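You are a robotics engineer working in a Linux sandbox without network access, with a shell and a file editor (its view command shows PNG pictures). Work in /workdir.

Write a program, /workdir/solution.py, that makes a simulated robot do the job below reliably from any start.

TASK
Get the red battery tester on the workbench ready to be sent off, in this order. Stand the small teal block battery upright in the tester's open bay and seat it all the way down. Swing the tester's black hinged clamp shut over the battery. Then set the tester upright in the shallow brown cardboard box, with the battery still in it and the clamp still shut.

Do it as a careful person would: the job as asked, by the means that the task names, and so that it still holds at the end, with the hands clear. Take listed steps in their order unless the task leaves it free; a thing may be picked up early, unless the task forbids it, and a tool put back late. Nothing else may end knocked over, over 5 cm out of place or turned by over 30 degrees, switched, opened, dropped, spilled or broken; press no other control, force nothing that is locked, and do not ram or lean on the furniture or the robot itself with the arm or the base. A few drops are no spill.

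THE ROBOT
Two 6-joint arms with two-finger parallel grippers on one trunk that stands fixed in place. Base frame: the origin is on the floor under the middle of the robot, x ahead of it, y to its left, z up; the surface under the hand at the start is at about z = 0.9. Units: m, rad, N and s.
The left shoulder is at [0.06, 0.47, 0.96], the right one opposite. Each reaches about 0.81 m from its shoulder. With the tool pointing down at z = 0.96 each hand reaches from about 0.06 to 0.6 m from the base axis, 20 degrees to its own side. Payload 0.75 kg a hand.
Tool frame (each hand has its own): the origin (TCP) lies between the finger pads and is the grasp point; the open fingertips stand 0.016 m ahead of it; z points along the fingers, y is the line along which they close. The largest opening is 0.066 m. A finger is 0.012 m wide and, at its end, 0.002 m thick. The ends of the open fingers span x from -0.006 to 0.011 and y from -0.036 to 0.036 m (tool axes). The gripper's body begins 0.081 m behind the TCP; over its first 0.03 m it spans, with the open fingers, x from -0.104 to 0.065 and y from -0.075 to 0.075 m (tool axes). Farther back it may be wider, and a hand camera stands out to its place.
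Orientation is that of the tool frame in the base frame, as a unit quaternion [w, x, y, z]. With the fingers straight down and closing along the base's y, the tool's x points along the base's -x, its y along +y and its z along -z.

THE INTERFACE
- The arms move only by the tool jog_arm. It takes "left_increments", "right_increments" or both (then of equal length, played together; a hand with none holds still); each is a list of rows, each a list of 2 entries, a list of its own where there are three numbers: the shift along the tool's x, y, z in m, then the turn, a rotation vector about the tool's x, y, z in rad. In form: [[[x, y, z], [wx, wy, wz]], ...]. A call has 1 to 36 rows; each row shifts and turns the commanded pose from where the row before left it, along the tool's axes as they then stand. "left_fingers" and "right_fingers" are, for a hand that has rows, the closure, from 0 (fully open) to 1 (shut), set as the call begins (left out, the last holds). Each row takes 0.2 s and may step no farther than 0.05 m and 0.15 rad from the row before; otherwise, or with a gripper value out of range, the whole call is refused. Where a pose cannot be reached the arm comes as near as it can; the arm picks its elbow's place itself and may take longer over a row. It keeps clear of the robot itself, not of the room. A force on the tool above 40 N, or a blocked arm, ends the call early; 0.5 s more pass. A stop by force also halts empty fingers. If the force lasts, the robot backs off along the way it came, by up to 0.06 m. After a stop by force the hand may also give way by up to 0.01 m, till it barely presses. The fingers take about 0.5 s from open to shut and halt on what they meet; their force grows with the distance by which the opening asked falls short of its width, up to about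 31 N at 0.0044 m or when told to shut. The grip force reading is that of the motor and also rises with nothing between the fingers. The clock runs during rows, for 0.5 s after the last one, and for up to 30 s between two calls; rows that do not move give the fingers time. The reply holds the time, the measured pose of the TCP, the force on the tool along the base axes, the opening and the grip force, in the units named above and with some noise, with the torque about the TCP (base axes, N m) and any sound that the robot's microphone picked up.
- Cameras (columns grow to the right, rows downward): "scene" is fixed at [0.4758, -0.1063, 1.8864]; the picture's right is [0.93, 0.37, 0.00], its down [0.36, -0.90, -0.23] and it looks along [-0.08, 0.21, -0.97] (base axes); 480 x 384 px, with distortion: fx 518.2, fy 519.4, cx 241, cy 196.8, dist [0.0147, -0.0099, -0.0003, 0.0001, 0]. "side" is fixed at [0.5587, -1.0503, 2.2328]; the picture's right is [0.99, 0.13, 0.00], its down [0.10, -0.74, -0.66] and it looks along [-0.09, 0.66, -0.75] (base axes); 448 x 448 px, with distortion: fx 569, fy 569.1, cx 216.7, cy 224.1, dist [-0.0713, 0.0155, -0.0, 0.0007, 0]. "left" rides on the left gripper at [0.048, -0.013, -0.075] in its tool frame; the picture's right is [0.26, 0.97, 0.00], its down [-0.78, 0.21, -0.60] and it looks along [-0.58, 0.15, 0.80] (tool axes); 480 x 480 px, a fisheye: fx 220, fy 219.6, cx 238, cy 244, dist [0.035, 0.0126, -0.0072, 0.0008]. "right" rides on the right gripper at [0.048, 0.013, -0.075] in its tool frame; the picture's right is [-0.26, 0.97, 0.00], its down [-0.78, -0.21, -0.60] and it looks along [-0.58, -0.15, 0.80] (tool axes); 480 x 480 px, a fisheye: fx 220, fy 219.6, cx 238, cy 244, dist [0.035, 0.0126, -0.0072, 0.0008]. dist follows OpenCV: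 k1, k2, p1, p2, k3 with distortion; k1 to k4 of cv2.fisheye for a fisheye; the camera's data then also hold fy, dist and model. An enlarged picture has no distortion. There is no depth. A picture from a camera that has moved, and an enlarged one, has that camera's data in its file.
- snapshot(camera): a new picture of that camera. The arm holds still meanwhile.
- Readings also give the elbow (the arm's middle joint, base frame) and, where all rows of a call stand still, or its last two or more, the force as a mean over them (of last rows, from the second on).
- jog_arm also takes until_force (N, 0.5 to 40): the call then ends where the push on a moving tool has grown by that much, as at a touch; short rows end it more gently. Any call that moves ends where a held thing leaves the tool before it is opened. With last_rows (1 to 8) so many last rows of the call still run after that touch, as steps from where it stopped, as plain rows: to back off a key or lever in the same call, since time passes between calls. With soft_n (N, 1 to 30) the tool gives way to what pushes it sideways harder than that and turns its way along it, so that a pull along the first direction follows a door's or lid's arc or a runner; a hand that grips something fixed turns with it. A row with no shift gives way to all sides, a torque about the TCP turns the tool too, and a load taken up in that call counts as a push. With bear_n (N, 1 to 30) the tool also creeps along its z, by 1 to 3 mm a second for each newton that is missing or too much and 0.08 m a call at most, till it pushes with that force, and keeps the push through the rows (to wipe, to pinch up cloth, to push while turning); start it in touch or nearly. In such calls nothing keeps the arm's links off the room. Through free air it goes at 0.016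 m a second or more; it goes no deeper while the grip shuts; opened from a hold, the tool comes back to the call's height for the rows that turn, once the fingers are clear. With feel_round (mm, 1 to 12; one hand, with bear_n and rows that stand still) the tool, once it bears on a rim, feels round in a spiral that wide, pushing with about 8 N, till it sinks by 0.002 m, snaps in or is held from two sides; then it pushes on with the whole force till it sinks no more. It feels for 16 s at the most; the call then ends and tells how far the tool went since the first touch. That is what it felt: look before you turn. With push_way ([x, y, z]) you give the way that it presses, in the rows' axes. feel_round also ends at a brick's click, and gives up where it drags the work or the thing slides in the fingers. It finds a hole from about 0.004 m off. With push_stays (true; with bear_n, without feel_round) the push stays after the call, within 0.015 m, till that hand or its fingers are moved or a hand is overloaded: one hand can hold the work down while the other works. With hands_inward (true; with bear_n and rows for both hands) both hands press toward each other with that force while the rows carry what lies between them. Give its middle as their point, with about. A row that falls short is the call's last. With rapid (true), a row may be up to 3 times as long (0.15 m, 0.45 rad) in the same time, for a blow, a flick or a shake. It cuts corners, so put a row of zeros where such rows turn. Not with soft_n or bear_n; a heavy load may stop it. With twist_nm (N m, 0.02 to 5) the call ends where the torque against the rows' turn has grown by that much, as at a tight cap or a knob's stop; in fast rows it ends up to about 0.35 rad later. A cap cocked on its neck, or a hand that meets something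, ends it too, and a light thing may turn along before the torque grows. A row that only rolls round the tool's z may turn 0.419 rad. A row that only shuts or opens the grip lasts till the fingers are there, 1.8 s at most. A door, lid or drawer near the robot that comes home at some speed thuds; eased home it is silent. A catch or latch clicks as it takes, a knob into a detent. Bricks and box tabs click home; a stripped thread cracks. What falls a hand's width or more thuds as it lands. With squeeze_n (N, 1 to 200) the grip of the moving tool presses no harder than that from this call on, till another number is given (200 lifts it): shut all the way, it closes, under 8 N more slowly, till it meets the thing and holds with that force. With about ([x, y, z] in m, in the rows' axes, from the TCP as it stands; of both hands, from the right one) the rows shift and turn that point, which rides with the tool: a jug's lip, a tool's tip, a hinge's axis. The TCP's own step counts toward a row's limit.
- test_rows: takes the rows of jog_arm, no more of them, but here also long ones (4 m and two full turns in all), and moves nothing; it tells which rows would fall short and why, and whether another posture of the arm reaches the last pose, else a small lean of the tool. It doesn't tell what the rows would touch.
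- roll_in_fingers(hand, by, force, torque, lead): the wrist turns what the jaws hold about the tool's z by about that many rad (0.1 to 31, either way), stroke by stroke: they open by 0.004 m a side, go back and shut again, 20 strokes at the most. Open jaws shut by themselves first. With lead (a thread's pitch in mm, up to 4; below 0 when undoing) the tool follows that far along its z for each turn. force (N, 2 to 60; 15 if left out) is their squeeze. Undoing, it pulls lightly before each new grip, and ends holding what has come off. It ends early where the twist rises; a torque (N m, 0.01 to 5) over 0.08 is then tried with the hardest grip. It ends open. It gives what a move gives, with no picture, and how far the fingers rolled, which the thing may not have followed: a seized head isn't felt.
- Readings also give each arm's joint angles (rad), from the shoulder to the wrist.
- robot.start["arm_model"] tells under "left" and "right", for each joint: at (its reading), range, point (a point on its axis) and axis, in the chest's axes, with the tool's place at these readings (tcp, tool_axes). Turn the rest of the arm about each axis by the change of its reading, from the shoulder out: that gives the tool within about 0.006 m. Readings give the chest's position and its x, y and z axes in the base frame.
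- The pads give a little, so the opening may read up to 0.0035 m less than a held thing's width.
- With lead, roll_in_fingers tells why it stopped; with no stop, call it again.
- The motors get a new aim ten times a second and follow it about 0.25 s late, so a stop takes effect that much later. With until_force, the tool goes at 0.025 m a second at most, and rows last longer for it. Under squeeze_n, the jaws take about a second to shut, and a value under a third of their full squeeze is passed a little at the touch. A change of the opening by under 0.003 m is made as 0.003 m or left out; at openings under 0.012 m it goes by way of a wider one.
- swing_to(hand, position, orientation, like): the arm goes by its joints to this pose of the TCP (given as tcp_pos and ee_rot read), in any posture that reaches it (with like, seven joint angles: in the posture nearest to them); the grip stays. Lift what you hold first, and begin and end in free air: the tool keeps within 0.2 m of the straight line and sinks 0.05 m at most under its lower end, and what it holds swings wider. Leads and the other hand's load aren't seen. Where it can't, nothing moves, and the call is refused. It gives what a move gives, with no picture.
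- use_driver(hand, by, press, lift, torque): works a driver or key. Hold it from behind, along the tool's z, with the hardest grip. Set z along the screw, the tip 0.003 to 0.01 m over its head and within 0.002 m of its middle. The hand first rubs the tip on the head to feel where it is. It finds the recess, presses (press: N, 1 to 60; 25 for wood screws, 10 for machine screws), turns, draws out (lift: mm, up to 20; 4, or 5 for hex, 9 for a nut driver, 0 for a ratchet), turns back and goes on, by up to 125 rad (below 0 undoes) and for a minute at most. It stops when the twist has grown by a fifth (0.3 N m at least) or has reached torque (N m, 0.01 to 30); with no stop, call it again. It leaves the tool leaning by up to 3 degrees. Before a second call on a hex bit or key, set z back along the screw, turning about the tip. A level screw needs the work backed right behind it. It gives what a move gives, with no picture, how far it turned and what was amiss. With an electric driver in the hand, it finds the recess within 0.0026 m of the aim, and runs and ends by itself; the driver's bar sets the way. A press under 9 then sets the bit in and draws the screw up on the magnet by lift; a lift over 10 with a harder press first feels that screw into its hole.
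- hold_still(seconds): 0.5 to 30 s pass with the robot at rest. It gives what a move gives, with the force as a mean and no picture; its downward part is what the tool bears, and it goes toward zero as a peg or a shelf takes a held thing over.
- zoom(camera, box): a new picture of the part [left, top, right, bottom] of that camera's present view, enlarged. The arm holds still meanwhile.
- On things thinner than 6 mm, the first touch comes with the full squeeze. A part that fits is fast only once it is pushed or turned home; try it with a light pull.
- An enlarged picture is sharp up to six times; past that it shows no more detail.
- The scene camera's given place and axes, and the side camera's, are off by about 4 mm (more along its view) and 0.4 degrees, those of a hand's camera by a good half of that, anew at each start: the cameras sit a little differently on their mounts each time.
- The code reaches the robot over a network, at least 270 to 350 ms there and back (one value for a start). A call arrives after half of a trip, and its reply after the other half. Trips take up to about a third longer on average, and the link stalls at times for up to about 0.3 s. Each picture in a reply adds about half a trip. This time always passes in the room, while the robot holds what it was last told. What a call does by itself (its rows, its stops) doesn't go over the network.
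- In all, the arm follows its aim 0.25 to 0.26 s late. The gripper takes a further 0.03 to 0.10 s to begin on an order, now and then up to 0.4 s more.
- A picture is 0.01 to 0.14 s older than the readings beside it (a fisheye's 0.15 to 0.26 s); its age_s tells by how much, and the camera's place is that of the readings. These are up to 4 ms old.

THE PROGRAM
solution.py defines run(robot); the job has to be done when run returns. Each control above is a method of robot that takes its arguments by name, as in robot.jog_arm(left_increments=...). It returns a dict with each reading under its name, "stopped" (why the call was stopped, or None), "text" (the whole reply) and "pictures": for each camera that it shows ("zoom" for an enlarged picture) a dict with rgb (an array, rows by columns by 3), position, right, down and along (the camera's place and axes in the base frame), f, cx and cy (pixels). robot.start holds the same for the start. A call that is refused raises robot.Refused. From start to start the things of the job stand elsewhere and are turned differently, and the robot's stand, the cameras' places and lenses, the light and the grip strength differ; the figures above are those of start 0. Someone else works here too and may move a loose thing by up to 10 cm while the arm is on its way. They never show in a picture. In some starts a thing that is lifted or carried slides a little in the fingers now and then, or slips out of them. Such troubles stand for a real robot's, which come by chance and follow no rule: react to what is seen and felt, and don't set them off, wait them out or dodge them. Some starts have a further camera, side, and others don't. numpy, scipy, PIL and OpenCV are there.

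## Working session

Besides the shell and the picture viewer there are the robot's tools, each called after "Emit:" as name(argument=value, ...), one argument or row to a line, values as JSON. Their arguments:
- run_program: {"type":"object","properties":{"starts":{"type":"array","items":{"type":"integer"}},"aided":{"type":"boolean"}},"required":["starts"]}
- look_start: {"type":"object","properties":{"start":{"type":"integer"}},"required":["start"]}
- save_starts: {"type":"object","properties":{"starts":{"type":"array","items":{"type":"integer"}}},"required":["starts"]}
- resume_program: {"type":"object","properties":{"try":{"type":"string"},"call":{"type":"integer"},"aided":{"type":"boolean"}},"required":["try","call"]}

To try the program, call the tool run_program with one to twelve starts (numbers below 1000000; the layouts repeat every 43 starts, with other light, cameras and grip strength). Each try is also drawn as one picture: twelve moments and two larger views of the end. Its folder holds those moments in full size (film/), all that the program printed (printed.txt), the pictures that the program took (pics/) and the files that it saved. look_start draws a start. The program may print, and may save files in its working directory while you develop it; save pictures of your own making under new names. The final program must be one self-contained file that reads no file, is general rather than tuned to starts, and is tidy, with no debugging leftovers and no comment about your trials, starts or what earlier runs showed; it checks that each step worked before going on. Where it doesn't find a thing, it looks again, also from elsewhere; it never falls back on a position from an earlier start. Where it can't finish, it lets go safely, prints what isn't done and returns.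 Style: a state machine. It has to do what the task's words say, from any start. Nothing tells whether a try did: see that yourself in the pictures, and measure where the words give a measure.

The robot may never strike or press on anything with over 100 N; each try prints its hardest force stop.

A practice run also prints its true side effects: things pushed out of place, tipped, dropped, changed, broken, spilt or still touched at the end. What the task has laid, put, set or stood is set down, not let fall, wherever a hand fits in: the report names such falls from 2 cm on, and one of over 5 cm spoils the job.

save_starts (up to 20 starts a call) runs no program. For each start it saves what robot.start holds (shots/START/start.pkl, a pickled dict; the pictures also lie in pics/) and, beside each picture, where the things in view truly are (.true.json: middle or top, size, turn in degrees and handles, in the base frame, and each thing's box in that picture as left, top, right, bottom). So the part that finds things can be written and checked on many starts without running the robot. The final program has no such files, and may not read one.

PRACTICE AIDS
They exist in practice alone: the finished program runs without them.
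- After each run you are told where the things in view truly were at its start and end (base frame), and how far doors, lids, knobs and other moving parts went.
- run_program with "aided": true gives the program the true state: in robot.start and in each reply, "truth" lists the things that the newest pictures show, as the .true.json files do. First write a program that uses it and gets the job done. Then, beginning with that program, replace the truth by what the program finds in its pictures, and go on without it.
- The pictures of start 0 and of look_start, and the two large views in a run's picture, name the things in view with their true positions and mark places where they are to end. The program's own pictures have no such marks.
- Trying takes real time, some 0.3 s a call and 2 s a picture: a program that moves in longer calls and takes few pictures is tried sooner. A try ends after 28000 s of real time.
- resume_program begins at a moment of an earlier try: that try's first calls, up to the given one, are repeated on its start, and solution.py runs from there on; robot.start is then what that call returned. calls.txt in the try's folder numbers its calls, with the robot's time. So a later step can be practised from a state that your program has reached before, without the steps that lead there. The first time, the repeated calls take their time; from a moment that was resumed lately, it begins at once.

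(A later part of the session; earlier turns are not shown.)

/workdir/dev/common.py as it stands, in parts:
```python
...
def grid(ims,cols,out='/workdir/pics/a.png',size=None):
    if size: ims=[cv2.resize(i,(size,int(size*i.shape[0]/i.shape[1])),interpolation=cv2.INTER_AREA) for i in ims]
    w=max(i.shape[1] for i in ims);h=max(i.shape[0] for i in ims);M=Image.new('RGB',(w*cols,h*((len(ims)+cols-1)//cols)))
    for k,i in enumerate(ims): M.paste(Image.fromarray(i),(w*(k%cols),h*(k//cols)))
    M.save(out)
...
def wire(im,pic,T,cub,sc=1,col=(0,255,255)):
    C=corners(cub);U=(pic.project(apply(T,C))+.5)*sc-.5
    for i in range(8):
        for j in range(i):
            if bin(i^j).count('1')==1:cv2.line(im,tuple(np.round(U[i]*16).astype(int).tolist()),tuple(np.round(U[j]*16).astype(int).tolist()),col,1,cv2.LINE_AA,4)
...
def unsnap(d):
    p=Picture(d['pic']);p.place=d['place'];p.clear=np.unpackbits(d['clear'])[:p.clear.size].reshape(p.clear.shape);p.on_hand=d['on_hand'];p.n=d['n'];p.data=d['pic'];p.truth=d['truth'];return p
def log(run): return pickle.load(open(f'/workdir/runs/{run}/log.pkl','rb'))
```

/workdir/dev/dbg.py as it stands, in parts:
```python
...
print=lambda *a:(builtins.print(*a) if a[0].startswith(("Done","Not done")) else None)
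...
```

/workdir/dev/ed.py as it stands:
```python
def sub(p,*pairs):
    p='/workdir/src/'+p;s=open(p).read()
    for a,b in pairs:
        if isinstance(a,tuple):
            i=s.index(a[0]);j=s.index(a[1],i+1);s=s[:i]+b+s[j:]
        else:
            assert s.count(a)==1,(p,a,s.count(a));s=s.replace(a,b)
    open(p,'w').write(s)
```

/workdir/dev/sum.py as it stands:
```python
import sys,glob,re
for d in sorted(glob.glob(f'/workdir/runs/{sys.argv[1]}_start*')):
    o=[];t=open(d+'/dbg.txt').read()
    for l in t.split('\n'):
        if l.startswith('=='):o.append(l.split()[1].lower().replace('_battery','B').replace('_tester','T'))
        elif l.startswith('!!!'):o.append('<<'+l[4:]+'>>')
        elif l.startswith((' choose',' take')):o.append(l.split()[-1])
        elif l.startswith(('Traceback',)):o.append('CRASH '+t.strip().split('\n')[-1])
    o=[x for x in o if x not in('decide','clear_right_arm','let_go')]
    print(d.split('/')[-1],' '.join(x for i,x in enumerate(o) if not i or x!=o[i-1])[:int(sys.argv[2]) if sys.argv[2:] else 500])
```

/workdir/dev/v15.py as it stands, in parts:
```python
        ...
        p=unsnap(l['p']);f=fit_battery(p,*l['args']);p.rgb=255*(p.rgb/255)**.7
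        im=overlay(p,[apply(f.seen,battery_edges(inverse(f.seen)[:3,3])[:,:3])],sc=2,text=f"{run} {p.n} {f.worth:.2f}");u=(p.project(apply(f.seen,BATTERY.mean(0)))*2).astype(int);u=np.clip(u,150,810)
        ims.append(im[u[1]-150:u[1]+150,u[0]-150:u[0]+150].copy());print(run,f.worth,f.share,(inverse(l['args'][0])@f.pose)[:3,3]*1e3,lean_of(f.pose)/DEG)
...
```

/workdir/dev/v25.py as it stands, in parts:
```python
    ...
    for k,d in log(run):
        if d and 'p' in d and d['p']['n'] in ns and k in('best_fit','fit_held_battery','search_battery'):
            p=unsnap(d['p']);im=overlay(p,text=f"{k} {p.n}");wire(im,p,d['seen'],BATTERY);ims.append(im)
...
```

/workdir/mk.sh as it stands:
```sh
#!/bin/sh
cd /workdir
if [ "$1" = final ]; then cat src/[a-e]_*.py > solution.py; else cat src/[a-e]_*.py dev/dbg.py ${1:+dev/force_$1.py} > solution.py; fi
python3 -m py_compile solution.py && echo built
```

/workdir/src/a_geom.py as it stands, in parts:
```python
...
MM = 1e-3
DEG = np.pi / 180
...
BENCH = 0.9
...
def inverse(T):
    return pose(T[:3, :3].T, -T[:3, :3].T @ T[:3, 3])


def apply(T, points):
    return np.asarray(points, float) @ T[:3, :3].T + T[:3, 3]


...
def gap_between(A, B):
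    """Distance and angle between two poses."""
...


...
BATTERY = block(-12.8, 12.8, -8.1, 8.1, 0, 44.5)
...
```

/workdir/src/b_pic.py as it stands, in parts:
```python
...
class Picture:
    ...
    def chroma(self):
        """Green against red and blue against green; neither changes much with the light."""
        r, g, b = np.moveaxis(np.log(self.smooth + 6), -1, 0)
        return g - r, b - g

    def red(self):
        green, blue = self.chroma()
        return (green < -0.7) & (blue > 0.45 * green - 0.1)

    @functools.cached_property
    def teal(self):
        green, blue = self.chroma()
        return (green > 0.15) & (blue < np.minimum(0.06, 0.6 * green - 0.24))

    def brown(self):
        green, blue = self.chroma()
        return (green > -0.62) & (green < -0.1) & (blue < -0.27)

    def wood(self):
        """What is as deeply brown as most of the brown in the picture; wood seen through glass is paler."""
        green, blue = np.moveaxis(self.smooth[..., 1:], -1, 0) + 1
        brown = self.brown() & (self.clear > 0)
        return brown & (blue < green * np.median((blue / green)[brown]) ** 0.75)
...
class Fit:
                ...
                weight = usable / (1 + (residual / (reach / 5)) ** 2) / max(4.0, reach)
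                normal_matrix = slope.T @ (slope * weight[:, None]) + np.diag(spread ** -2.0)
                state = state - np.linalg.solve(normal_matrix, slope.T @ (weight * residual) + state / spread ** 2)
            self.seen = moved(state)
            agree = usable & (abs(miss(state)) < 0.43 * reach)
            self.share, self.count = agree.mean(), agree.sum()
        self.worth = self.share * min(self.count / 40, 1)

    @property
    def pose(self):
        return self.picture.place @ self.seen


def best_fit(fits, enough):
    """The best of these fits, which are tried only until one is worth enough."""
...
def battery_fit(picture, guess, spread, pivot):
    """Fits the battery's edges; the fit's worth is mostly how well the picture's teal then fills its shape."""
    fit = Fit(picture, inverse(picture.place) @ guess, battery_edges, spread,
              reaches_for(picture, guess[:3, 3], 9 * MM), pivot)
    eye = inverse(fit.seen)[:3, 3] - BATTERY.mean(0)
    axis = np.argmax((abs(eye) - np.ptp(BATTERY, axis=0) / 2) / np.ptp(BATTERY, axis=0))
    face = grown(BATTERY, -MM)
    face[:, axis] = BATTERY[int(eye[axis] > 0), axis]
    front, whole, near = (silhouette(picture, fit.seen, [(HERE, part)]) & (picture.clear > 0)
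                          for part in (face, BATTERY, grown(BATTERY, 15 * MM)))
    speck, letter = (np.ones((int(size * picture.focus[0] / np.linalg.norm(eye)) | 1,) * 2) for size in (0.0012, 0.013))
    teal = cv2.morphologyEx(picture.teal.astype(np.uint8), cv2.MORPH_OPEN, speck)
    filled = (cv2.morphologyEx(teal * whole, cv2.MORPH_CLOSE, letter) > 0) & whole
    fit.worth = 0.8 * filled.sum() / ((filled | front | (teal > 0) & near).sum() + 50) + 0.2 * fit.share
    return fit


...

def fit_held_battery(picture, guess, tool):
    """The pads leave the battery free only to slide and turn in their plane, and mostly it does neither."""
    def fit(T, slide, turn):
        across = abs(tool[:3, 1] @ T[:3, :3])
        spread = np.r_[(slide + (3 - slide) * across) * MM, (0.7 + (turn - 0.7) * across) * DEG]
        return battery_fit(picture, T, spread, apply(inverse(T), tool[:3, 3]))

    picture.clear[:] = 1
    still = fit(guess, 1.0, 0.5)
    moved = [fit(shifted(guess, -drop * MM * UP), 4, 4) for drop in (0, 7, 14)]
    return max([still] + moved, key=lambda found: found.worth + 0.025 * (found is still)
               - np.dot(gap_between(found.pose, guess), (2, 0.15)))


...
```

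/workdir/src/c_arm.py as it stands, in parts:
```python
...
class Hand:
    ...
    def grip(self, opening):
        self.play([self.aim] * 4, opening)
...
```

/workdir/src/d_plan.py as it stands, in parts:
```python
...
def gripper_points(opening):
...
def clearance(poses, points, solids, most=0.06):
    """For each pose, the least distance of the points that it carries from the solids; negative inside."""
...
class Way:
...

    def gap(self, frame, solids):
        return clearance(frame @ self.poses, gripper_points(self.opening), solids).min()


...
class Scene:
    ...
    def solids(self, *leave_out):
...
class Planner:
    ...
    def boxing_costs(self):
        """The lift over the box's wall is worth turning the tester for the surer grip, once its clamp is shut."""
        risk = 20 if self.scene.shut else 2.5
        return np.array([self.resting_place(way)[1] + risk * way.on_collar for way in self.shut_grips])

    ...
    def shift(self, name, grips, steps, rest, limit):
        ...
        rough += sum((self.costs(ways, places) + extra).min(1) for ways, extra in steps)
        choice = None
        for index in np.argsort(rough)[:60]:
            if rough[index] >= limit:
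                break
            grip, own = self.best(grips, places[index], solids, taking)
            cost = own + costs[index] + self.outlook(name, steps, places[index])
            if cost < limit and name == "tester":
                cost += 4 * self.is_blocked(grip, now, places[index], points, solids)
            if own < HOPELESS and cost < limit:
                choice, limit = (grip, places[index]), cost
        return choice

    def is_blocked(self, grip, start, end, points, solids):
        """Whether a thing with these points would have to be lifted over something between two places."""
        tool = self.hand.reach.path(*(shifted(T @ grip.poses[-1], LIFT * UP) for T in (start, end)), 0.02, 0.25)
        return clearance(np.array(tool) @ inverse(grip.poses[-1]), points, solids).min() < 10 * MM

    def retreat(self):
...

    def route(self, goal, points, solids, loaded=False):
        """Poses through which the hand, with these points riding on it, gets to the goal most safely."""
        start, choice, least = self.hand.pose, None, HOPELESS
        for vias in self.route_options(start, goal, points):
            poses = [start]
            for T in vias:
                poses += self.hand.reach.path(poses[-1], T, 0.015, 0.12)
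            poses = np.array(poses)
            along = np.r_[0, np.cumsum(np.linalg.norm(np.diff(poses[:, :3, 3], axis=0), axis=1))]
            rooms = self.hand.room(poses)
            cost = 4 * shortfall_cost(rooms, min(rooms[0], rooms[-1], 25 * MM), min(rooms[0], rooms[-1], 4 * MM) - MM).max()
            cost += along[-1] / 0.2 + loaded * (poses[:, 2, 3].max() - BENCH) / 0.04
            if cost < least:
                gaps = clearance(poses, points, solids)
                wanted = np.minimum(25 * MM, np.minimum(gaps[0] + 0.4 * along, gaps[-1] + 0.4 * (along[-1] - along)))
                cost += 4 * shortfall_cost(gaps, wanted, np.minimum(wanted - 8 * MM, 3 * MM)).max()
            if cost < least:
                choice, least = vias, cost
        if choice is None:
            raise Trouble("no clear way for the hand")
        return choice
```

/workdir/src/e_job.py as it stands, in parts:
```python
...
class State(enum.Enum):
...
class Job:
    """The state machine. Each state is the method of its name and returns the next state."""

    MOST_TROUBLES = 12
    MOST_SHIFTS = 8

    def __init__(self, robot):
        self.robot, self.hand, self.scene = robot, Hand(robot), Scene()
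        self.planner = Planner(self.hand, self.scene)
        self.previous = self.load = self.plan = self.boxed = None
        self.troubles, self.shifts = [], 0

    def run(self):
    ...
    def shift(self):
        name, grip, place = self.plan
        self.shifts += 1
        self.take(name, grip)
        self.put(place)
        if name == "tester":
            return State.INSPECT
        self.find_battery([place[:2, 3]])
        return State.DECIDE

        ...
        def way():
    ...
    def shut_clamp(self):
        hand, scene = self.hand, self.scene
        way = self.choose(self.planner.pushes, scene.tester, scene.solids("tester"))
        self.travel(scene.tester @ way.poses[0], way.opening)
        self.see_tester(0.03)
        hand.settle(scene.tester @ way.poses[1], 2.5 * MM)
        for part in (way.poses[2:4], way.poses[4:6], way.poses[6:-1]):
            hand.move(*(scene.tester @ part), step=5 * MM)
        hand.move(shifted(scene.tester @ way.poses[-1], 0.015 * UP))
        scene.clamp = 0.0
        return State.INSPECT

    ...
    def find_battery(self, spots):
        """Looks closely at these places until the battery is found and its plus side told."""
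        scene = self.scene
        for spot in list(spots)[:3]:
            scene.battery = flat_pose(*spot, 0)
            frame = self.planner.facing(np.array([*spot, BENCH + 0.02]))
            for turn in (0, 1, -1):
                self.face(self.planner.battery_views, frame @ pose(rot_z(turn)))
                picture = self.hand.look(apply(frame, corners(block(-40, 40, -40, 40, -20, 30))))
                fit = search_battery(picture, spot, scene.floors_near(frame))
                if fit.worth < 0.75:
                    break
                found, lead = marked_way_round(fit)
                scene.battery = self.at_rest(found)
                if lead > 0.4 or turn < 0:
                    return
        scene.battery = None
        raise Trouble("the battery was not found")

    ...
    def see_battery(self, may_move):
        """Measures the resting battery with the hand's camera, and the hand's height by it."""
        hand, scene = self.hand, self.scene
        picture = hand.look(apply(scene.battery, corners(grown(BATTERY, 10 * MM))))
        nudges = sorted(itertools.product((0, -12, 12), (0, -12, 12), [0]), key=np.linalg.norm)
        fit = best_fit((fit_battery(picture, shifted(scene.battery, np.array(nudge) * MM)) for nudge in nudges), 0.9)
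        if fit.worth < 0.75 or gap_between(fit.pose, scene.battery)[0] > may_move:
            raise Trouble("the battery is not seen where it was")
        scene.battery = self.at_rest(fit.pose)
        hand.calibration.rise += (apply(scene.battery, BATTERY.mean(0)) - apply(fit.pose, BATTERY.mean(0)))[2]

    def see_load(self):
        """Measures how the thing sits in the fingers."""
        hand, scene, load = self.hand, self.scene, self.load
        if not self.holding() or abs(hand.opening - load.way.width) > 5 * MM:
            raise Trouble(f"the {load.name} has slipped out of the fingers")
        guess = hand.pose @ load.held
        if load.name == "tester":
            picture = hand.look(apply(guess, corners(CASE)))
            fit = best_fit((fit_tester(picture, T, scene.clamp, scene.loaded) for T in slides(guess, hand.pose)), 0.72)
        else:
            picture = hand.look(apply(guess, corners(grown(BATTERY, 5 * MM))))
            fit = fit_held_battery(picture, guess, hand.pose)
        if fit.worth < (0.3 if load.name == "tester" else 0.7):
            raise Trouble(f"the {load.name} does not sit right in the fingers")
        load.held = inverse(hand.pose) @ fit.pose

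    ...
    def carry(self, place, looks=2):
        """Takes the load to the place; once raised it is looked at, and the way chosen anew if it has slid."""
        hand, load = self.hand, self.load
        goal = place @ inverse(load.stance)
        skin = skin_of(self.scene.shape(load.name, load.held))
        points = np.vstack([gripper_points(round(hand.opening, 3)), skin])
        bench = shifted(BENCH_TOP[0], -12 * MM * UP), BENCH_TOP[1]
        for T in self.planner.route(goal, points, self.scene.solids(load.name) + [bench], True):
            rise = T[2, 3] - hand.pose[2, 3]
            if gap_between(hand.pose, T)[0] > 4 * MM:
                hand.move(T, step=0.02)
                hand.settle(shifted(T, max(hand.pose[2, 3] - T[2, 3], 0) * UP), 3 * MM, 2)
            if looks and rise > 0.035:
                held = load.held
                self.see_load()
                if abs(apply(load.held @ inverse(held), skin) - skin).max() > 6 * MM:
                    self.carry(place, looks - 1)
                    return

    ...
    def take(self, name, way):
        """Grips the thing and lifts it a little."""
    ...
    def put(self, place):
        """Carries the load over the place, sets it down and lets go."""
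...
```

View /workdir/pics/a.png

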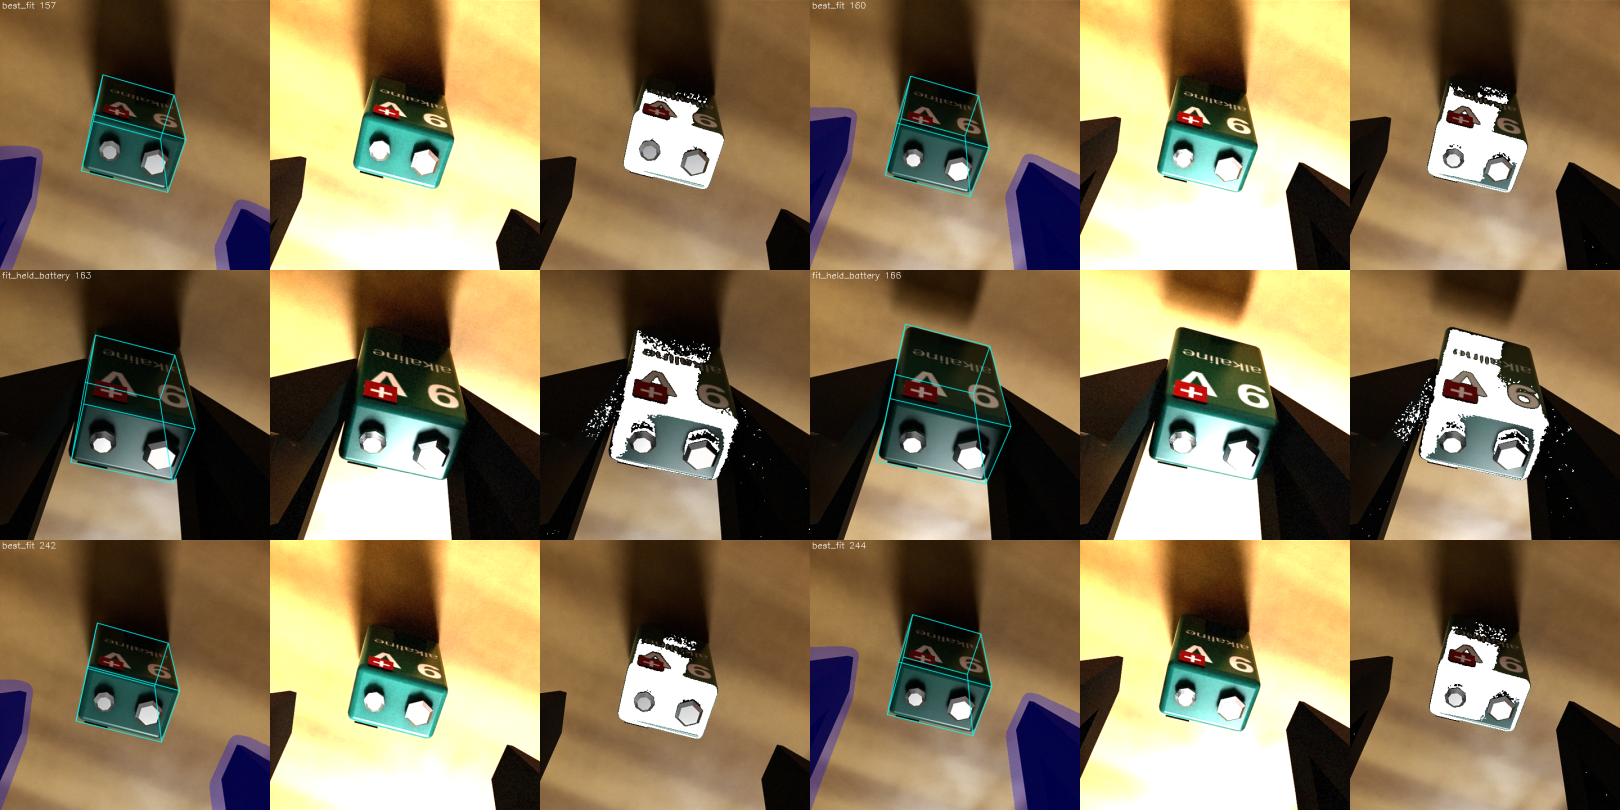

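```bash
cd /workdir; cat > dev/j2.py <<'E'
import re,glob,sys,numpy as np
for f in sorted(glob.glob('/workdir/runs/0[12]*/dbg.txt')+glob.glob('/workdir/runs/0[3-9]*/dbg.txt')):
    if f.split('/')[-2]<(sys.argv[1] if sys.argv[1:] else '015'):continue
    cur=None;out=[];state=''
    def end(how):
        global cur
        if cur and cur['tips']:
            t=np.array(cur['tips']);s=np.linalg.norm(t-t[0],axis=1).max()
            out.append(f"{cur['n'][0]}{'box' if cur['box'] else ''}:{cur['g']}^{cur['z']:.0f}"+(f" SLIDE{s:.0f}" if s>3 else '')+how)
        cur=None
    for l in open(f):
        if l.startswith('=='):
            state=l.split()[1]
            if state in('INSPECT','DECIDE','SURVEY'):end('')
        if l.startswith(' take'):cur=dict(n=l.split()[1],g=l.split()[2],tips=[],z=0,box=state=='TAKE_TESTER',z0=None)
        if cur and 'tip in load' in l:cur['tips'].append(list(map(float,l.split('[')[1].split(']')[0].split())))
        m=re.search(r'^   \.(\d+) .*p\[(.*?)\]',l)
        if cur and m:
            z=float(m[2].split()[2])
            if not cur['tips']:cur['z0']=z
            else:cur['z']=max(cur['z'],z-cur['z0'])
        if cur and l.startswith('!!!') and('left the tool' in l or 'slipped' in l):end(' OUT')
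    if any('OUT' in o or 'SLIDE' in o for o in out):print(f.split('/')[-2],' | '.join(out))
    else:print(f.split('/')[-2],'-',len(out))
E
python3 dev/j2.py 015 | tr '\n' '\n' | cut -c1-260
```

```text
015_start0 - 2
015_start1 t:h-0t40^53 SLIDE7 | b:h90t20^98 SLIDE18
015_start2 t:h-0t40^92 | b:h90t15^88 SLIDE3
015_start4 - 1
015_start7 - 2
015_start8 - 1
016_start1 t:h-0t50^34 OUT
019_start1 t:h-0t50^136 | b:h90t35^77 | tbox:h90t50^98 SLIDE12 | tbox:h90t45^91 OUT
019_start10 - 2
019_start11 - 2
019_start9 - 4
020_start1 t:h-90t44P^29 | b:h90t20^115 SLIDE6 | b:h90t35^77 SLIDE4 | tbox:h-90t44P^94
020_start9 - 6
021_start12 t:h180t45^45 | b:h-90t40^125 | b:h90t15^133 | tbox:h-90t44P^104 SLIDE3
022_start12 - 4
022_start13 - 4
022_start15 - 3
022_start16 - 3
023_start17 b:h90t25^99 SLIDE15 | t:h-0t50^112 | tbox:h-90t44P^97 SLIDE8
023_start18 b:h90t20^105 SLIDE26 | t:h90t20^51 | tbox:h-90t48P^93
023_start19 - 1
023_start20 - 3
023_start22 - 4
023_start23 - 3
023_start24 - 2
023_start25 - 4
024_start2 - 4
024_start28 t:h-0t45W^88 OUT | t:h-0t50^95 OUT | t:h-0t50^86 OUT | t:h-0t50^102 | b:h180t10^118 | b:h90t20^82 | t:h90t10^57 | tbox:h-90t48P^92
024_start38 - 4
025_start19 - 4
025_start26 - 2
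025_start27 - 4
025_start29 - 3
025_start30 - 4
025_start31 t:h90t35^79 OUT | t:h90t55^15 | t:h180t55^32 | b:h180t30^78 | tbox:h90t40^104 OUT
025_start32 - 3
025_start33 b:h-0t30^82 SLIDE4 | t:h-0t50^37 | tbox:h-90t48P^92
```

```bash
cd /workdir/dev; cat > /tmp/e.py <<'E'
from ed import sub
sub('b_pic.py',
('''    fit.worth = 0.8 * filled.sum() / ((filled | front | (teal > 0) & near).sum() + 50) + 0.2 * fit.share
''','''    glaring = front & ~filled & picture.greenish
    total = (filled | front | (teal > 0) & near).sum() - 0.7 * glaring.sum()
    fit.worth = 0.8 * filled.sum() / (total + 50) + 0.2 * fit.share
'''),
('''    def brown(self):''','''    @functools.cached_property
    def greenish(self):
        """What may be teal under glare or with the bench mirrored in it."""
        return (self.chroma()[0] > 0) & (self.smooth[..., 1] > 20)

    def brown(self):'''))
sub('d_plan.py',
('''                cost += 4 * self.is_blocked(grip, now, places[index], points, solids)
''','''                cost += (2 if grip.deep else 10) * self.is_blocked(grip, now, places[index], points, solids)
'''),
('''    def gap(self, frame, solids):''','''    @property
    def deep(self):
        """Whether a thing that is gripped in this way can slide a good bit without being lost."""
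        return 10 * MM < self.width < 35 * MM

    def gap(self, frame, solids):'''),
('''        return clearance(np.array(tool) @ inverse(grip.poses[-1]), points, solids).min() < 10 * MM
''','''        points = np.vstack([apply(inverse(grip.poses[-1]), points), gripper_points(grip.width)])
        return clearance(tool, points, solids).min() < 10 * MM
'''),
('''    def route(self, goal, points, solids, loaded=False):''','''    def route(self, goal, points, solids, height_cost=0.0):'''),
('loaded * (poses[:, 2, 3].max() - BENCH) / 0.04','height_cost * (poses[:, 2, 3].max() - max(start[2, 3], goal[2, 3]))'),
('risk * way.on_collar','risk * (not way.deep)'))
sub('e_job.py',
('self.scene.solids(load.name) + [bench], True)','self.scene.solids(load.name) + [bench], 25 if load.way.deep else 120)'),
('''        self.shifts += 1
        self.take(name, grip)
        self.put(place)
''','''        self.take(name, grip)
        self.put(place)
        self.shifts += 1
'''),
('''        scene.clamp = 0.0
        return State.INSPECT''','''        scene.clamp, self.shifts = 0.0, 0
        return State.INSPECT'''),
('MOST_SHIFTS = 8','MOST_SHIFTS = 6'))
E
python3 - < /tmp/e.py
cat > t16.py <<'E'
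from common import *
# old vs new battery fits over logged pictures
import re
res=[]
for f in sorted(glob.glob('/workdir/runs/02[2-5]*/log.pkl')):
    run=f.split('/')[-2];txt=open(f.replace('log.pkl','dbg.txt')).read()
    for k,d in log(run):
        if k=='fit_held_battery':
            p=unsnap(d['p']);n=fit_held_battery(p,*d['args']);old=float(re.search(rf"fit_held_battery #{p.n} (\S+)",txt)[1])
            g=gap_between(n.seen,d['seen']);res.append((run,p.n,old,n.worth,g[0]*1e3,g[1]/DEG))
for r in res:
    if r[3]<.82 or r[4]>1.5 or r[2]<.75:print(r[0],r[1],*[f"{x:.2f}" for x in r[2:]])
print(len(res),np.percentile([r[2] for r in res],[1,5,50]),np.percentile([r[3] for r in res],[1,5,50]))
E
time python3 t16.py
```

```text
023_start25 77 0.80 0.80 0.00 0.00
024_start28 202 0.71 0.71 0.00 0.00
025_start29 64 0.80 0.80 0.00 0.00
025_start30 74 0.74 0.74 0.00 0.00
025_start30 76 0.79 0.79 0.00 0.00
025_start30 79 0.77 0.77 0.00 0.00
025_start31 163 0.67 0.67 0.00 0.00
025_start31 166 0.68 0.72 0.00 0.00
025_start31 217 0.66 0.67 0.00 0.00
025_start31 219 0.68 0.71 0.00 0.00
025_start32 48 0.75 0.75 0.00 0.00
168 [0.6767 0.7935 0.9   ] [0.6996 0.7954 0.9026]
real	0m20.077s
user	0m19.769s
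sys	0m0.432s
```

```bash
cd /workdir/dev; cat > v26.py <<'E'
from common import *
ims=[]
for a in sys.argv[1:]:
    run,ns=a.split(':');ns=list(map(int,ns.split(',')))
    for k,d in log(run):
        if d and 'p' in d and d['p']['n'] in ns and k in('best_fit','fit_held_battery','search_battery'):
            p=unsnap(d['p']);seen=d['seen']
            im=np.clip(p.rgb*1.8,0,255).astype(np.uint8).copy();wire(im,p,seen,BATTERY);cv2.putText(im,f"{run} {p.n}",(3,20),0,.7,(255,255,255));ims.append(im)
            g,b=p.chroma();im=np.zeros_like(im);im[g>-.1]=(80,0,0);im[g>0]=(0,0,160);im[p.greenish]=(0,160,160);im[p.teal]=255;wire(im,p,seen,BATTERY,col=(255,0,0));ims.append(im)
grid(ims,6,size=270)
E
python3 v26.py 025_start31:163,166,244 025_start30:74,79 024_start28:202 025_start32:48 025_start29:64 023_start25:77
```

```text
(no output)
```

View /workdir/pics/a.png

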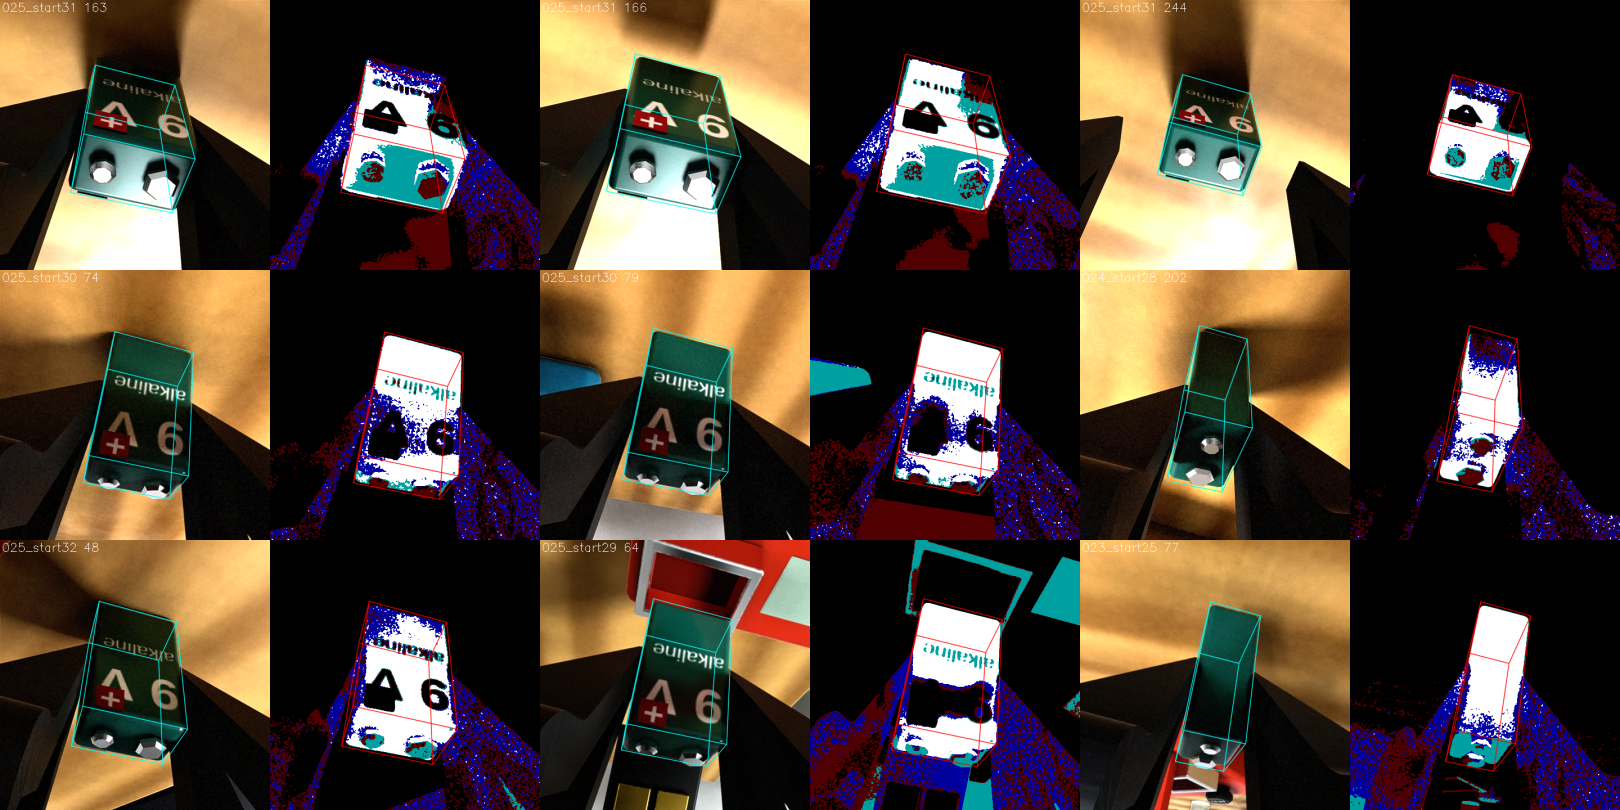

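```bash
cd /workdir/dev; cat > /tmp/e.py <<'E'
from ed import sub
sub('b_pic.py',
('''        """What may be teal under glare or with the bench mirrored in it."""
        return (self.chroma()[0] > 0) & (self.smooth[..., 1] > 20)
''','''        """What may be teal in deep shade, under glare or with the bench mirrored in it."""
        return self.chroma()[0] > -0.1
'''),('glaring = front','doubtful = front'),('0.7 * glaring.sum()','0.6 * doubtful.sum()'))
sub('e_job.py',('if fit.worth < 0.75 or gap_between(fit.pose, scene.battery)','if fit.worth < 0.65 or gap_between(fit.pose, scene.battery)'),
('(0.3 if load.name == "tester" else 0.7)','(0.3 if load.name == "tester" else 0.62)'),
('''                if fit.worth < 0.75:
                    break''','''                if fit.worth < 0.7:
                    break'''))
E
python3 - < /tmp/e.py; python3 t16.py; cd ..; ./mk.sh drop
```

```text
024_start28 202 0.71 0.78 0.00 0.00
025_start29 64 0.80 0.81 0.00 0.00
025_start30 74 0.74 0.78 0.00 0.00
025_start30 76 0.79 0.82 0.00 0.00
025_start30 79 0.77 0.80 0.00 0.00
025_start31 163 0.67 0.72 0.00 0.00
025_start31 166 0.68 0.74 0.00 0.00
025_start31 217 0.66 0.71 0.00 0.00
025_start31 219 0.68 0.74 0.00 0.00
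025_start32 48 0.75 0.81 0.00 0.00
025_start32 57 0.89 0.87 2.07 2.49
168 [0.6767 0.7935 0.9   ] [0.7335 0.814  0.9057]
built
```

Emit:
run_program(
  starts=[34,36,37,6],
  aided=true,
)

```text
start 34: the program ran to its end; ended at 416 s after 230 calls; force stops 0; side effects: none; picture: runs/026_start34/film.png
truly, at the start (base frame, m): block battery middle [0.516, 0.17, 0.924], turned -166.0 degrees; battery tester bay top [0.602, 0.26, 0.93], turned 173.0 degrees; battery tester contact clamp middle [0.642, 0.256, 1.016], turned to 115.0 degrees (shut 0.0, open 115.0); battery tester middle [0.581, 0.297, 0.939], turned -97.0 degrees; ornament box top [0.492, -0.028, 0.904], turned 178.0 degrees; empty can middle [0.4, -0.45, 0.961], turned -90.0 degrees; battery tester test button middle [0.555, 0.266, 0.938], slid to -0.0 (shut 0.0, open 0.004); pool water tester read button middle [0.537, 0.45, 0.943], slid to -0.0 (shut 0.0, open 0.004); pool water tester middle [0.6, 0.45, 0.922], turned -90.0 degrees; pool water tester light cap middle [0.637, 0.45, 0.973], turned to -0.0 degrees (shut 0.0, open 110.0); ornament box middle [0.492, -0.028, 0.93], turned 178.0 degrees; test vial middle [0.68, 0.33, 0.931], turned -180.0 degrees; battery drawer middle [0.497, 0.35, 0.742], slid to 0.0 (shut 0.0, open 0.4)
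truly, at the end (base frame, m): block battery middle [0.438, -0.041, 0.958], turned -3.0 degrees; battery tester bay top [0.439, -0.044, 0.934], turned -92.0 degrees; battery tester contact clamp middle [0.439, -0.049, 0.988], turned to 1.2 degrees (shut 0.0, open 115.0); battery tester middle [0.404, -0.068, 0.943], turned -2.0 degrees; ornament box top [0.492, -0.028, 0.904], turned 178.0 degrees; empty can middle [0.4, -0.45, 0.961], turned -90.0 degrees; battery tester test button middle [0.437, -0.091, 0.942], slid to -0.0 (shut 0.0, open 0.004); ornament box middle [0.492, -0.028, 0.93], turned 178.0 degrees; pool water tester read button middle [0.537, 0.45, 0.943], slid to -0.0 (shut 0.0, open 0.004)
truly, parts that move: battery tester contact clamp turns from 0 (shut) to 115 (open) degrees: 115 at the start, 1.2 to 115 on the way, 1.2 at the end; battery tester test button slides from 0 (shut) to 4 (open) mm: -0 at the start, -0 to -0 on the way, -0 at the end; pool water tester read button slides from 0 (shut) to 4 (open) mm: -0 at the start, -0 to -0 on the way, -0 at the end; pool water tester light cap turns from 0 (shut) to 110 (open) degrees: -0 at the start, -0 to -0 on the way, -0 at the end; battery drawer slides from 0 (shut) to 400 (open) mm: 0 at the start, 0 to 0 on the way, 0 at the end; pool test drawer slides from 0 (shut) to 400 (open) mm: 0 at the start, 0 to 0 on the way, 0 at the end; bulb drawer slides from 0 (shut) to 400 (open) mm: 0 at the start, 0 to 0 on the way, 0 at the end; date label printer power switch turns from 0 (shut) to 36 (open) degrees: -0 at the start, -0 to -0 on the way, -0 at the end
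Done.

start 36: the program ran to its end; ended at 326 s after 171 calls; force stops 0; side effects: none; picture: runs/026_start36/film.png
truly, at the start (base frame, m): block battery middle [0.414, 0.372, 0.924], turned 149.0 degrees; battery tester bay top [0.369, 0.114, 0.93], turned 98.0 degrees; battery tester contact clamp middle [0.375, 0.075, 1.016], turned to 115.0 degrees (shut 0.0, open 115.0); battery tester middle [0.399, 0.144, 0.939], turned -172.0 degrees; ornament box top [0.468, -0.081, 0.904], turned 180.0 degrees; empty can middle [0.4, -0.5, 0.961], turned -90.0 degrees; battery tester test button middle [0.362, 0.161, 0.938], slid to -0.0 (shut 0.0, open 0.004); pool water tester read button middle [0.537, 0.4, 0.943], slid to -0.0 (shut 0.0, open 0.004); ornament box middle [0.468, -0.081, 0.93], turned 180.0 degrees; pool water tester middle [0.6, 0.4, 0.922], turned -90.0 degrees; pool water tester light cap middle [0.637, 0.4, 0.973], turned to -0.0 degrees (shut 0.0, open 110.0)
truly, at the end (base frame, m): block battery middle [0.551, -0.059, 0.956], turned 56.0 degrees; battery tester bay top [0.543, -0.056, 0.934], turned -31.0 degrees; battery tester contact clamp middle [0.547, -0.058, 0.987], turned to -0.0 degrees (shut 0.0, open 115.0); battery tester middle [0.547, -0.098, 0.943], turned 59.0 degrees; ornament box top [0.468, -0.081, 0.904], turned 180.0 degrees; empty can middle [0.4, -0.5, 0.961], turned -90.0 degrees; pool water tester read button middle [0.537, 0.4, 0.943], slid to -0.0 (shut 0.0, open 0.004); ornament box middle [0.468, -0.081, 0.93], turned 180.0 degrees; pool water tester light cap middle [0.637, 0.4, 0.973], turned to -0.0 degrees (shut 0.0, open 110.0); pool water tester middle [0.6, 0.4, 0.922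], turned -90.0 degrees
truly, parts that move: battery tester contact clamp turns from 0 (shut) to 115 (open) degrees: 115 at the start, -0 to 115 on the way, -0 at the end; battery tester test button slides from 0 (shut) to 4 (open) mm: -0 at the start, -0 to -0 on the way, -0 at the end; pool water tester read button slides from 0 (shut) to 4 (open) mm: -0 at the start, -0 to -0 on the way, -0 at the end; pool water tester light cap turns from 0 (shut) to 110 (open) degrees: -0 at the start, -0 to -0 on the way, -0 at the end; battery drawer slides from 0 (shut) to 400 (open) mm: 0 at the start, 0 to 0 on the way, 0 at the end; pool test drawer slides from 0 (shut) to 400 (open) mm: 0 at the start, 0 to 0 on the way, 0 at the end; date label printer power switch turns from 0 (shut) to 36 (open) degrees: -0 at the start, -0 to -0 on the way, -0 at the end; date label printer print button slides from 0 (shut) to 4 (open) mm: -0 at the start, -0 to -0 on the way, -0 at the end
Done.

start 37: the program ran to its end; ended at 335 s after 176 calls; force stops 0; side effects: none; picture: runs/026_start37/film.png
truly, at the start (base frame, m): block battery middle [0.386, 0.363, 0.924], turned -38.0 degrees; battery tester bay top [0.535, 0.09, 0.93], turned 111.0 degrees; battery tester contact clamp middle [0.549, 0.052, 1.016], turned to 115.0 degrees (shut 0.0, open 115.0); battery tester middle [0.558, 0.125, 0.939], turned -159.0 degrees; ornament box top [0.5, -0.1, 0.904], turned -180.0 degrees; empty can middle [0.4, -0.5, 0.961], turned -90.0 degrees; battery tester test button middle [0.518, 0.134, 0.938], slid to -0.0 (shut 0.0, open 0.004); pool water tester read button middle [0.537, 0.4, 0.943], slid to -0.0 (shut 0.0, open 0.004); ornament box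 middle [0.5, -0.1, 0.93], turned -180.0 degrees; pool water tester middle [0.6, 0.4, 0.922], turned -90.0 degrees; pool water tester light cap middle [0.637, 0.4, 0.973], turned to -0.0 degrees (shut 0.0, open 110.0); test vial middle [0.68, 0.28, 0.931], turned -180.0 degrees
truly, at the end (base frame, m): block battery middle [0.422, -0.073, 0.958], turned 39.0 degrees; battery tester bay top [0.424, -0.076, 0.934], turned -50.0 degrees; battery tester contact clamp middle [0.427, -0.08, 0.988], turned to 1.3 degrees (shut 0.0, open 115.0); battery tester middle [0.414, -0.117, 0.943], turned 40.0 degrees; ornament box top [0.5, -0.1, 0.904], turned -180.0 degrees; empty can middle [0.4, -0.5, 0.961], turned -90.0 degrees; pool water tester read button middle [0.537, 0.4, 0.943], slid to -0.0 (shut 0.0, open 0.004); battery tester test button middle [0.454, -0.112, 0.942], slid to -0.0 (shut 0.0, open 0.004); pool water tester light cap middle [0.637, 0.4, 0.973], turned to -0.0 degrees (shut 0.0, open 110.0); pool water tester middle [0.6, 0.4, 0.922], turned -90.0 degrees; ornament box middle [0.5, -0.1, 0.93], turned -180.0 degrees
truly, parts that move: battery tester contact clamp turns from 0 (shut) to 115 (open) degrees: 115 at the start, 0.8 to 115 on the way, 1.3 at the end; battery tester test button slides from 0 (shut) to 4 (open) mm: -0 at the start, -0 to -0 on the way, -0 at the end; pool water tester read button slides from 0 (shut) to 4 (open) mm: -0 at the start, -0 to -0 on the way, -0 at the end; pool water tester light cap turns from 0 (shut) to 110 (open) degrees: -0 at the start, -0 to -0 on the way, -0 at the end; battery drawer slides from 0 (shut) to 400 (open) mm: 0 at the start, 0 to 0 on the way, 0 at the end; pool test drawer slides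 from 0 (shut) to 400 (open) mm: 0 at the start, 0 to 0 on the way, 0 at the end; bulb drawer slides from 0 (shut) to 400 (open) mm: 0 at the start, 0 to 0 on the way, 0 at the end; date label printer power switch turns from 0 (shut) to 36 (open) degrees: -0 at the start, -0 to -0 on the way, -0 at the end
Done.

start 6: the program ran to its end; ended at 256 s after 130 calls; force stops 0; side effects: none; picture: runs/026_start6/film.png
truly, at the start (base frame, m): block battery middle [0.384, 0.3, 0.924], turned 42.0 degrees; battery tester bay top [0.402, 0.167, 0.93], turned -8.0 degrees; battery tester contact clamp middle [0.362, 0.173, 1.016], turned to 115.0 degrees (shut 0.0, open 115.0); battery tester middle [0.422, 0.13, 0.939], turned 82.0 degrees; ornament box top [0.5, -0.1, 0.904], turned -180.0 degrees; empty can middle [0.4, -0.5, 0.961], turned -90.0 degrees; battery tester test button middle [0.449, 0.161, 0.938], slid to -0.0 (shut 0.0, open 0.004); pool water tester read button middle [0.537, 0.4, 0.943], slid to -0.0 (shut 0.0, open 0.004); pool water tester light cap middle [0.637, 0.4, 0.973], turned to -0.0 degrees (shut 0.0, open 110.0); pool water tester middle [0.6, 0.4, 0.922], turned -90.0 degrees
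truly, at the end (base frame, m): block battery middle [0.43, -0.119, 0.958], turned 0.0 degrees; battery tester bay top [0.43, -0.12, 0.934], turned -89.0 degrees; battery tester contact clamp middle [0.43, -0.125, 0.988], turned to 1.2 degrees (shut 0.0, open 115.0); battery tester middle [0.396, -0.146, 0.943], turned 1.0 degrees; ornament box top [0.5, -0.1, 0.904], turned -180.0 degrees; empty can middle [0.4, -0.5, 0.961], turned -90.0 degrees; pool water tester read button middle [0.537, 0.4, 0.943], slid to -0.0 (shut 0.0, open 0.004); battery tester test button middle [0.43, -0.167, 0.942], slid to -0.0 (shut 0.0, open 0.004); pool water tester light cap middle [0.637, 0.4, 0.973], turned to -0.0 degrees (shut 0.0, open 110.0); ornament box middle [0.5, -0.1, 0.93], turned -180.0 degrees; pool water tester middle [0.6, 0.4, 0.922], turned -90.0 degrees
truly, parts that move: battery tester contact clamp turns from 0 (shut) to 115 (open) degrees: 115 at the start, 1.2 to 115 on the way, 1.2 at the end; battery tester test button slides from 0 (shut) to 4 (open) mm: -0 at the start, -0 to -0 on the way, -0 at the end; pool water tester read button slides from 0 (shut) to 4 (open) mm: -0 at the start, -0 to -0 on the way, -0 at the end; pool water tester light cap turns from 0 (shut) to 110 (open) degrees: -0 at the start, -0 to -0 on the way, -0 at the end; battery drawer slides from 0 (shut) to 400 (open) mm: 0 at the start, 0 to 0 on the way, 0 at the end; pool test drawer slides from 0 (shut) to 400 (open) mm: 0 at the start, 0 to 0 on the way, 0 at the end; date label printer power switch turns from 0 (shut) to 36 (open) degrees: -0 at the start, -0 to -0 on the way, -0 at the end; date label printer print button slides from 0 (shut) to 4 (open) mm: -0 at the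 start, -0 to -0 on the way, -0 at the end
Done.
```

```bash
cd /workdir; python3 dev/sum.py 026 900; grep "^==\|!!!\|foot in\|tip in\|search_battery\|marked" runs/026_start36/dbg.txt | cut -c1-150 | head -70 | grep -v DECIDE; grep "^   \.[0-9]" runs/026_start36/dbg.txt | sed 's/ n[0-9]* p.* op/ op/' | awk 'NR>55' | awk '{k=$(NF-1)} k!=p{print} {p=k}' | cut -c1-110 | head -50
```

```text
026_start34 survey takeB h90t25 <<FORCED drop>> seatB <<the battery has slipped out of the fingers>> survey shift h90t-90 <<the battery is not seen where it was>> survey shift h-90t50 takeB h90t30 seatB <<the arm stopped short (stopped in row 4 (left hand): the held thing left the tool; the commanded pose is now the measured one)>> survey takeB h90t20 seatB inspect shut_clamp h40t45 inspect shift h90t15 inspect takeT h-90t44P boxT inspect withdraw
026_start36 survey shift h-0t-30 takeB h90t25 <<FORCED drop>> seatB <<the battery has slipped out of the fingers>> survey shift h90t5 <<no clear way for the hand>> survey shut_clamp h180t30 inspect shift h90t-0 inspect takeT h-90t56P boxT inspect withdraw
026_start37 survey takeB h90t25 <<FORCED drop>> seatB <<the battery has slipped out of the fingers>> survey shift h-90t-100 takeB h90t50 seatB inspect shut_clamp h160t45 inspect shift h90t25 inspect takeT h-90t44P boxT inspect withdraw
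026_start6 survey takeB h90t15 <<FORCED drop>> seatB <<the battery has slipped out of the fingers>> survey takeB h90t15 seatB inspect shut_clamp h180t45 inspect takeT h-90t52P boxT inspect withdraw
== CLEAR_RIGHT_ARM TNone BNone cl115 loadedFalse dq[0 0 0 0 0 0] off[0 0 0]
== SURVEY TNone BNone cl115 loadedFalse dq[0 0 0 0 0 0] off[0 0 0]
   search_battery #13 0.90 0.57 57 (411,374,3.6 y148 l0.7)
   marked_way_round (411,374,3.6 y148 l0.7) 0.93
== SHIFT T(395,145,0.0 y-172 l0.0) B(411,373,0.0 y148 l0.0) cl115 loadedFalse dq[0 -0 0 1 0 -3] off[-1 3 -0]
   tip in load [-0.9 0.0 20.1] turn [0 -0 0]
   tip in load [-0.9 -0.0 20.2] turn [0 -0 0]
   tip in load [-0.9 -0.1 20.5] turn [0 -0 0]
   search_battery #38 0.88 0.46 46 (410,376,1.0 y30 l0.7)
   marked_way_round (410,376,1.0 y-150 l0.7) 0.79
== TAKE_BATTERY T(395,145,0.0 y-172 l0.0) B(411,376,0.0 y-150 l0.0) cl115 loadedFalse dq[0 -0 0 1 0 -3] off[-1 3 -5]
   tip in load [0.4 0.1 19.8] turn [-0 0 -0]
   tip in load [0.4 0.2 19.8] turn [-0 0 -0]
!!! FORCED drop
== SEAT_BATTERY T(395,145,0.0 y-172 l0.0) B(411,375,0.0 y-150 l0.0) cl115 loadedFalse dq[0 -0 0 1 0 -3] off[-1 3 -2]
!!! the battery has slipped out of the fingers
== LET_GO T(395,145,0.0 y-172 l0.0) B(411,375,0.0 y-150 l0.0) cl115 loadedFalse dq[0 -0 0 1 0 -3] off[-1 3 -2]
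== SURVEY T(395,145,0.0 y-172 l0.0) B(411,375,0.0 y-150 l0.0) cl115 loadedFalse dq[0 -0 0 1 0 -3] off[-1 3 -2]
   search_battery #69 0.92 0.82 82 (364,147,55.9 y6 l92.1)
   marked_way_round (364,147,55.9 y-174 l92.1) 0.78
== SHIFT T(395,146,0.0 y-172 l0.0) B(364,147,38.1 y-174 l90.0) cl115 loadedFalse dq[-0 -0 0 1 0 -3] off[-1 3 0]
   tip in load [34.3 21.4 31.0] turn [-0 -0 -0]
   tip in load [34.4 21.1 31.3] turn [-1 -0 0]
!!! no clear way for the hand
== LET_GO T(395,146,0.0 y-172 l0.0) B(364,147,38.1 y-174 l90.0) cl115 loadedFalse dq[-0 -0 -0 1 0 -3] off[-3 5 -1]
   tip in load [34.4 21.2 31.3] turn [-1 -0 0]
== SURVEY T(395,146,0.0 y-172 l0.0) B(364,147,38.1 y-174 l90.0) cl115 loadedFalse dq[-0 -0 -0 1 0 -3] off[-3 5 -1]
== SHUT_CLAMP T(390,147,0.0 y-172 l0.0) BNone cl115 loadedTrue dq[-1 0 -0 1 0 -4] off[-5 3 -0]
== INSPECT T(390,145,0.0 y-172 l0.0) BNone cl0 loadedTrue dq[-1 0 -0 1 0 -4] off[-5 3 -0]
== SHIFT T(390,145,0.0 y-171 l0.0) BNone cl0 loadedTrue dq[-1 0 -0 2 0 -4] off[-5 3 -1]
   tip in load [34.2 19.4 31.8] turn [-1 0 0]
   tip in load [34.2 19.3 31.7] turn [-1 1 0]
   tip in load [34.4 19.9 30.7] turn [0 0 -0]
== INSPECT T(390,175,0.0 y120 l0.0) BNone cl0 loadedTrue dq[-1 0 -0 1 0 -4] off[-6 3 -0]
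== TAKE_TESTER T(387,181,0.0 y120 l0.0) BNone cl0 loadedTrue dq[-1 0 -0 2 0 -4] off[-6 3 1]
   tip in load [33.7 42.8 47.6] turn [-0 0 -0]
   tip in load [33.7 42.7 47.6] turn [-0 0 -0]
== BOX_TESTER T(388,181,0.0 y120 l0.0) BNone cl0 loadedTrue dq[-1 0 -0 2 0 -4] off[-6 3 -0]
   tip in load [33.7 41.9 47.3] turn [-0 0 -0]
   tip in load [33.8 41.7 47.4] turn [-0 -0 -0]
   tip in load [33.8 41.8 47.3] turn [-0 -0 0]
== INSPECT T(544,-95,4.0 y60 l0.0) BNone cl0 loadedTrue dq[-1 0 -0 2 0 -4] off[-6 3 -0]
== WITHDRAW T(542,-95,4.0 y59 l0.0) BNone cl0 loadedTrue dq[-1 0 -0 2 0 -4] off[-6 3 1]
   .95 t186 op66/0 t[394 142 39]-172/0 a[363 120 52]-172/100 cl115  
   .112 t218 op66/0 t[394 142 39]-172/0 a[363 120 52]-172/100 cl-0  ['heard: click']
   .113 t220 op66/0 t[394 142 39]-172/0 a[363 120 52]-172/100 cl-0  
   .127 t245 op40/27 t[395 142 52]-172/1 a[364 121 64]-172/100 cl-0  
   .129 t247 op40/27 t[392 145 55]-172/1 a[361 123 68]-172/100 cl-0  
   .130 t250 op40/27 t[393 173 57]120/1 a[361 194 70]120/99 cl-0  
   .132 t253 op40/27 t[394 174 55]120/1 a[362 195 67]120/99 cl-0  
   .133 t254 op40/27 t[395 173 51]119/0 a[363 194 64]119/99 cl-0  
   .134 t256 op40/27 t[394 173 47]120/0 a[362 194 60]120/99 cl-0  
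   .135 t257 op40/27 t[393 173 44]120/1 a[362 194 57]120/99 cl-0  
   .136 t258 op40/28 t[394 173 40]120/1 a[363 194 53]120/99 cl-0  
   .137 t259 op40/27 t[395 173 39]120/0 a[363 193 52]120/100 cl-0  
   .149 t290 op24/27 t[392 179 39]120/0 a[360 201 52]117/100 cl-0  
   .151 t292 op24/27 t[391 179 50]120/1 a[359 202 63]116/99 cl-0  
   .153 t295 op24/27 t[391 180 135]120/1 a[359 202 148]116/99 cl-0  
   .155 t300 op24/26 t[546 -98 127]59/1 a[550 -60 140]56/99 cl-0  
   .156 t301 op24/27 t[547 -98 128]60/0 a[551 -60 141]56/100 cl-0  
   .159 t305 op24/26 t[547 -97 62]60/0 a[551 -59 75]56/100 cl-0  
   .161 t306 op24/27 t[547 -97 59]60/0 a[551 -58 71]56/100 cl-0  
   .162 t308 op24/27 t[547 -98 54]60/0 a[551 -59 67]56/100 cl-0  
   .163 t309 op24/27 t[545 -99 51]59/0 a[550 -61 64]56/99 cl-0  
   .164 t310 op24/27 t[546 -98 47]59/0 a[551 -59 59]56/99 cl-0  
   .165 t312 op24/27 t[547 -97 44]59/0 a[551 -59 56]56/100 cl-0  
```

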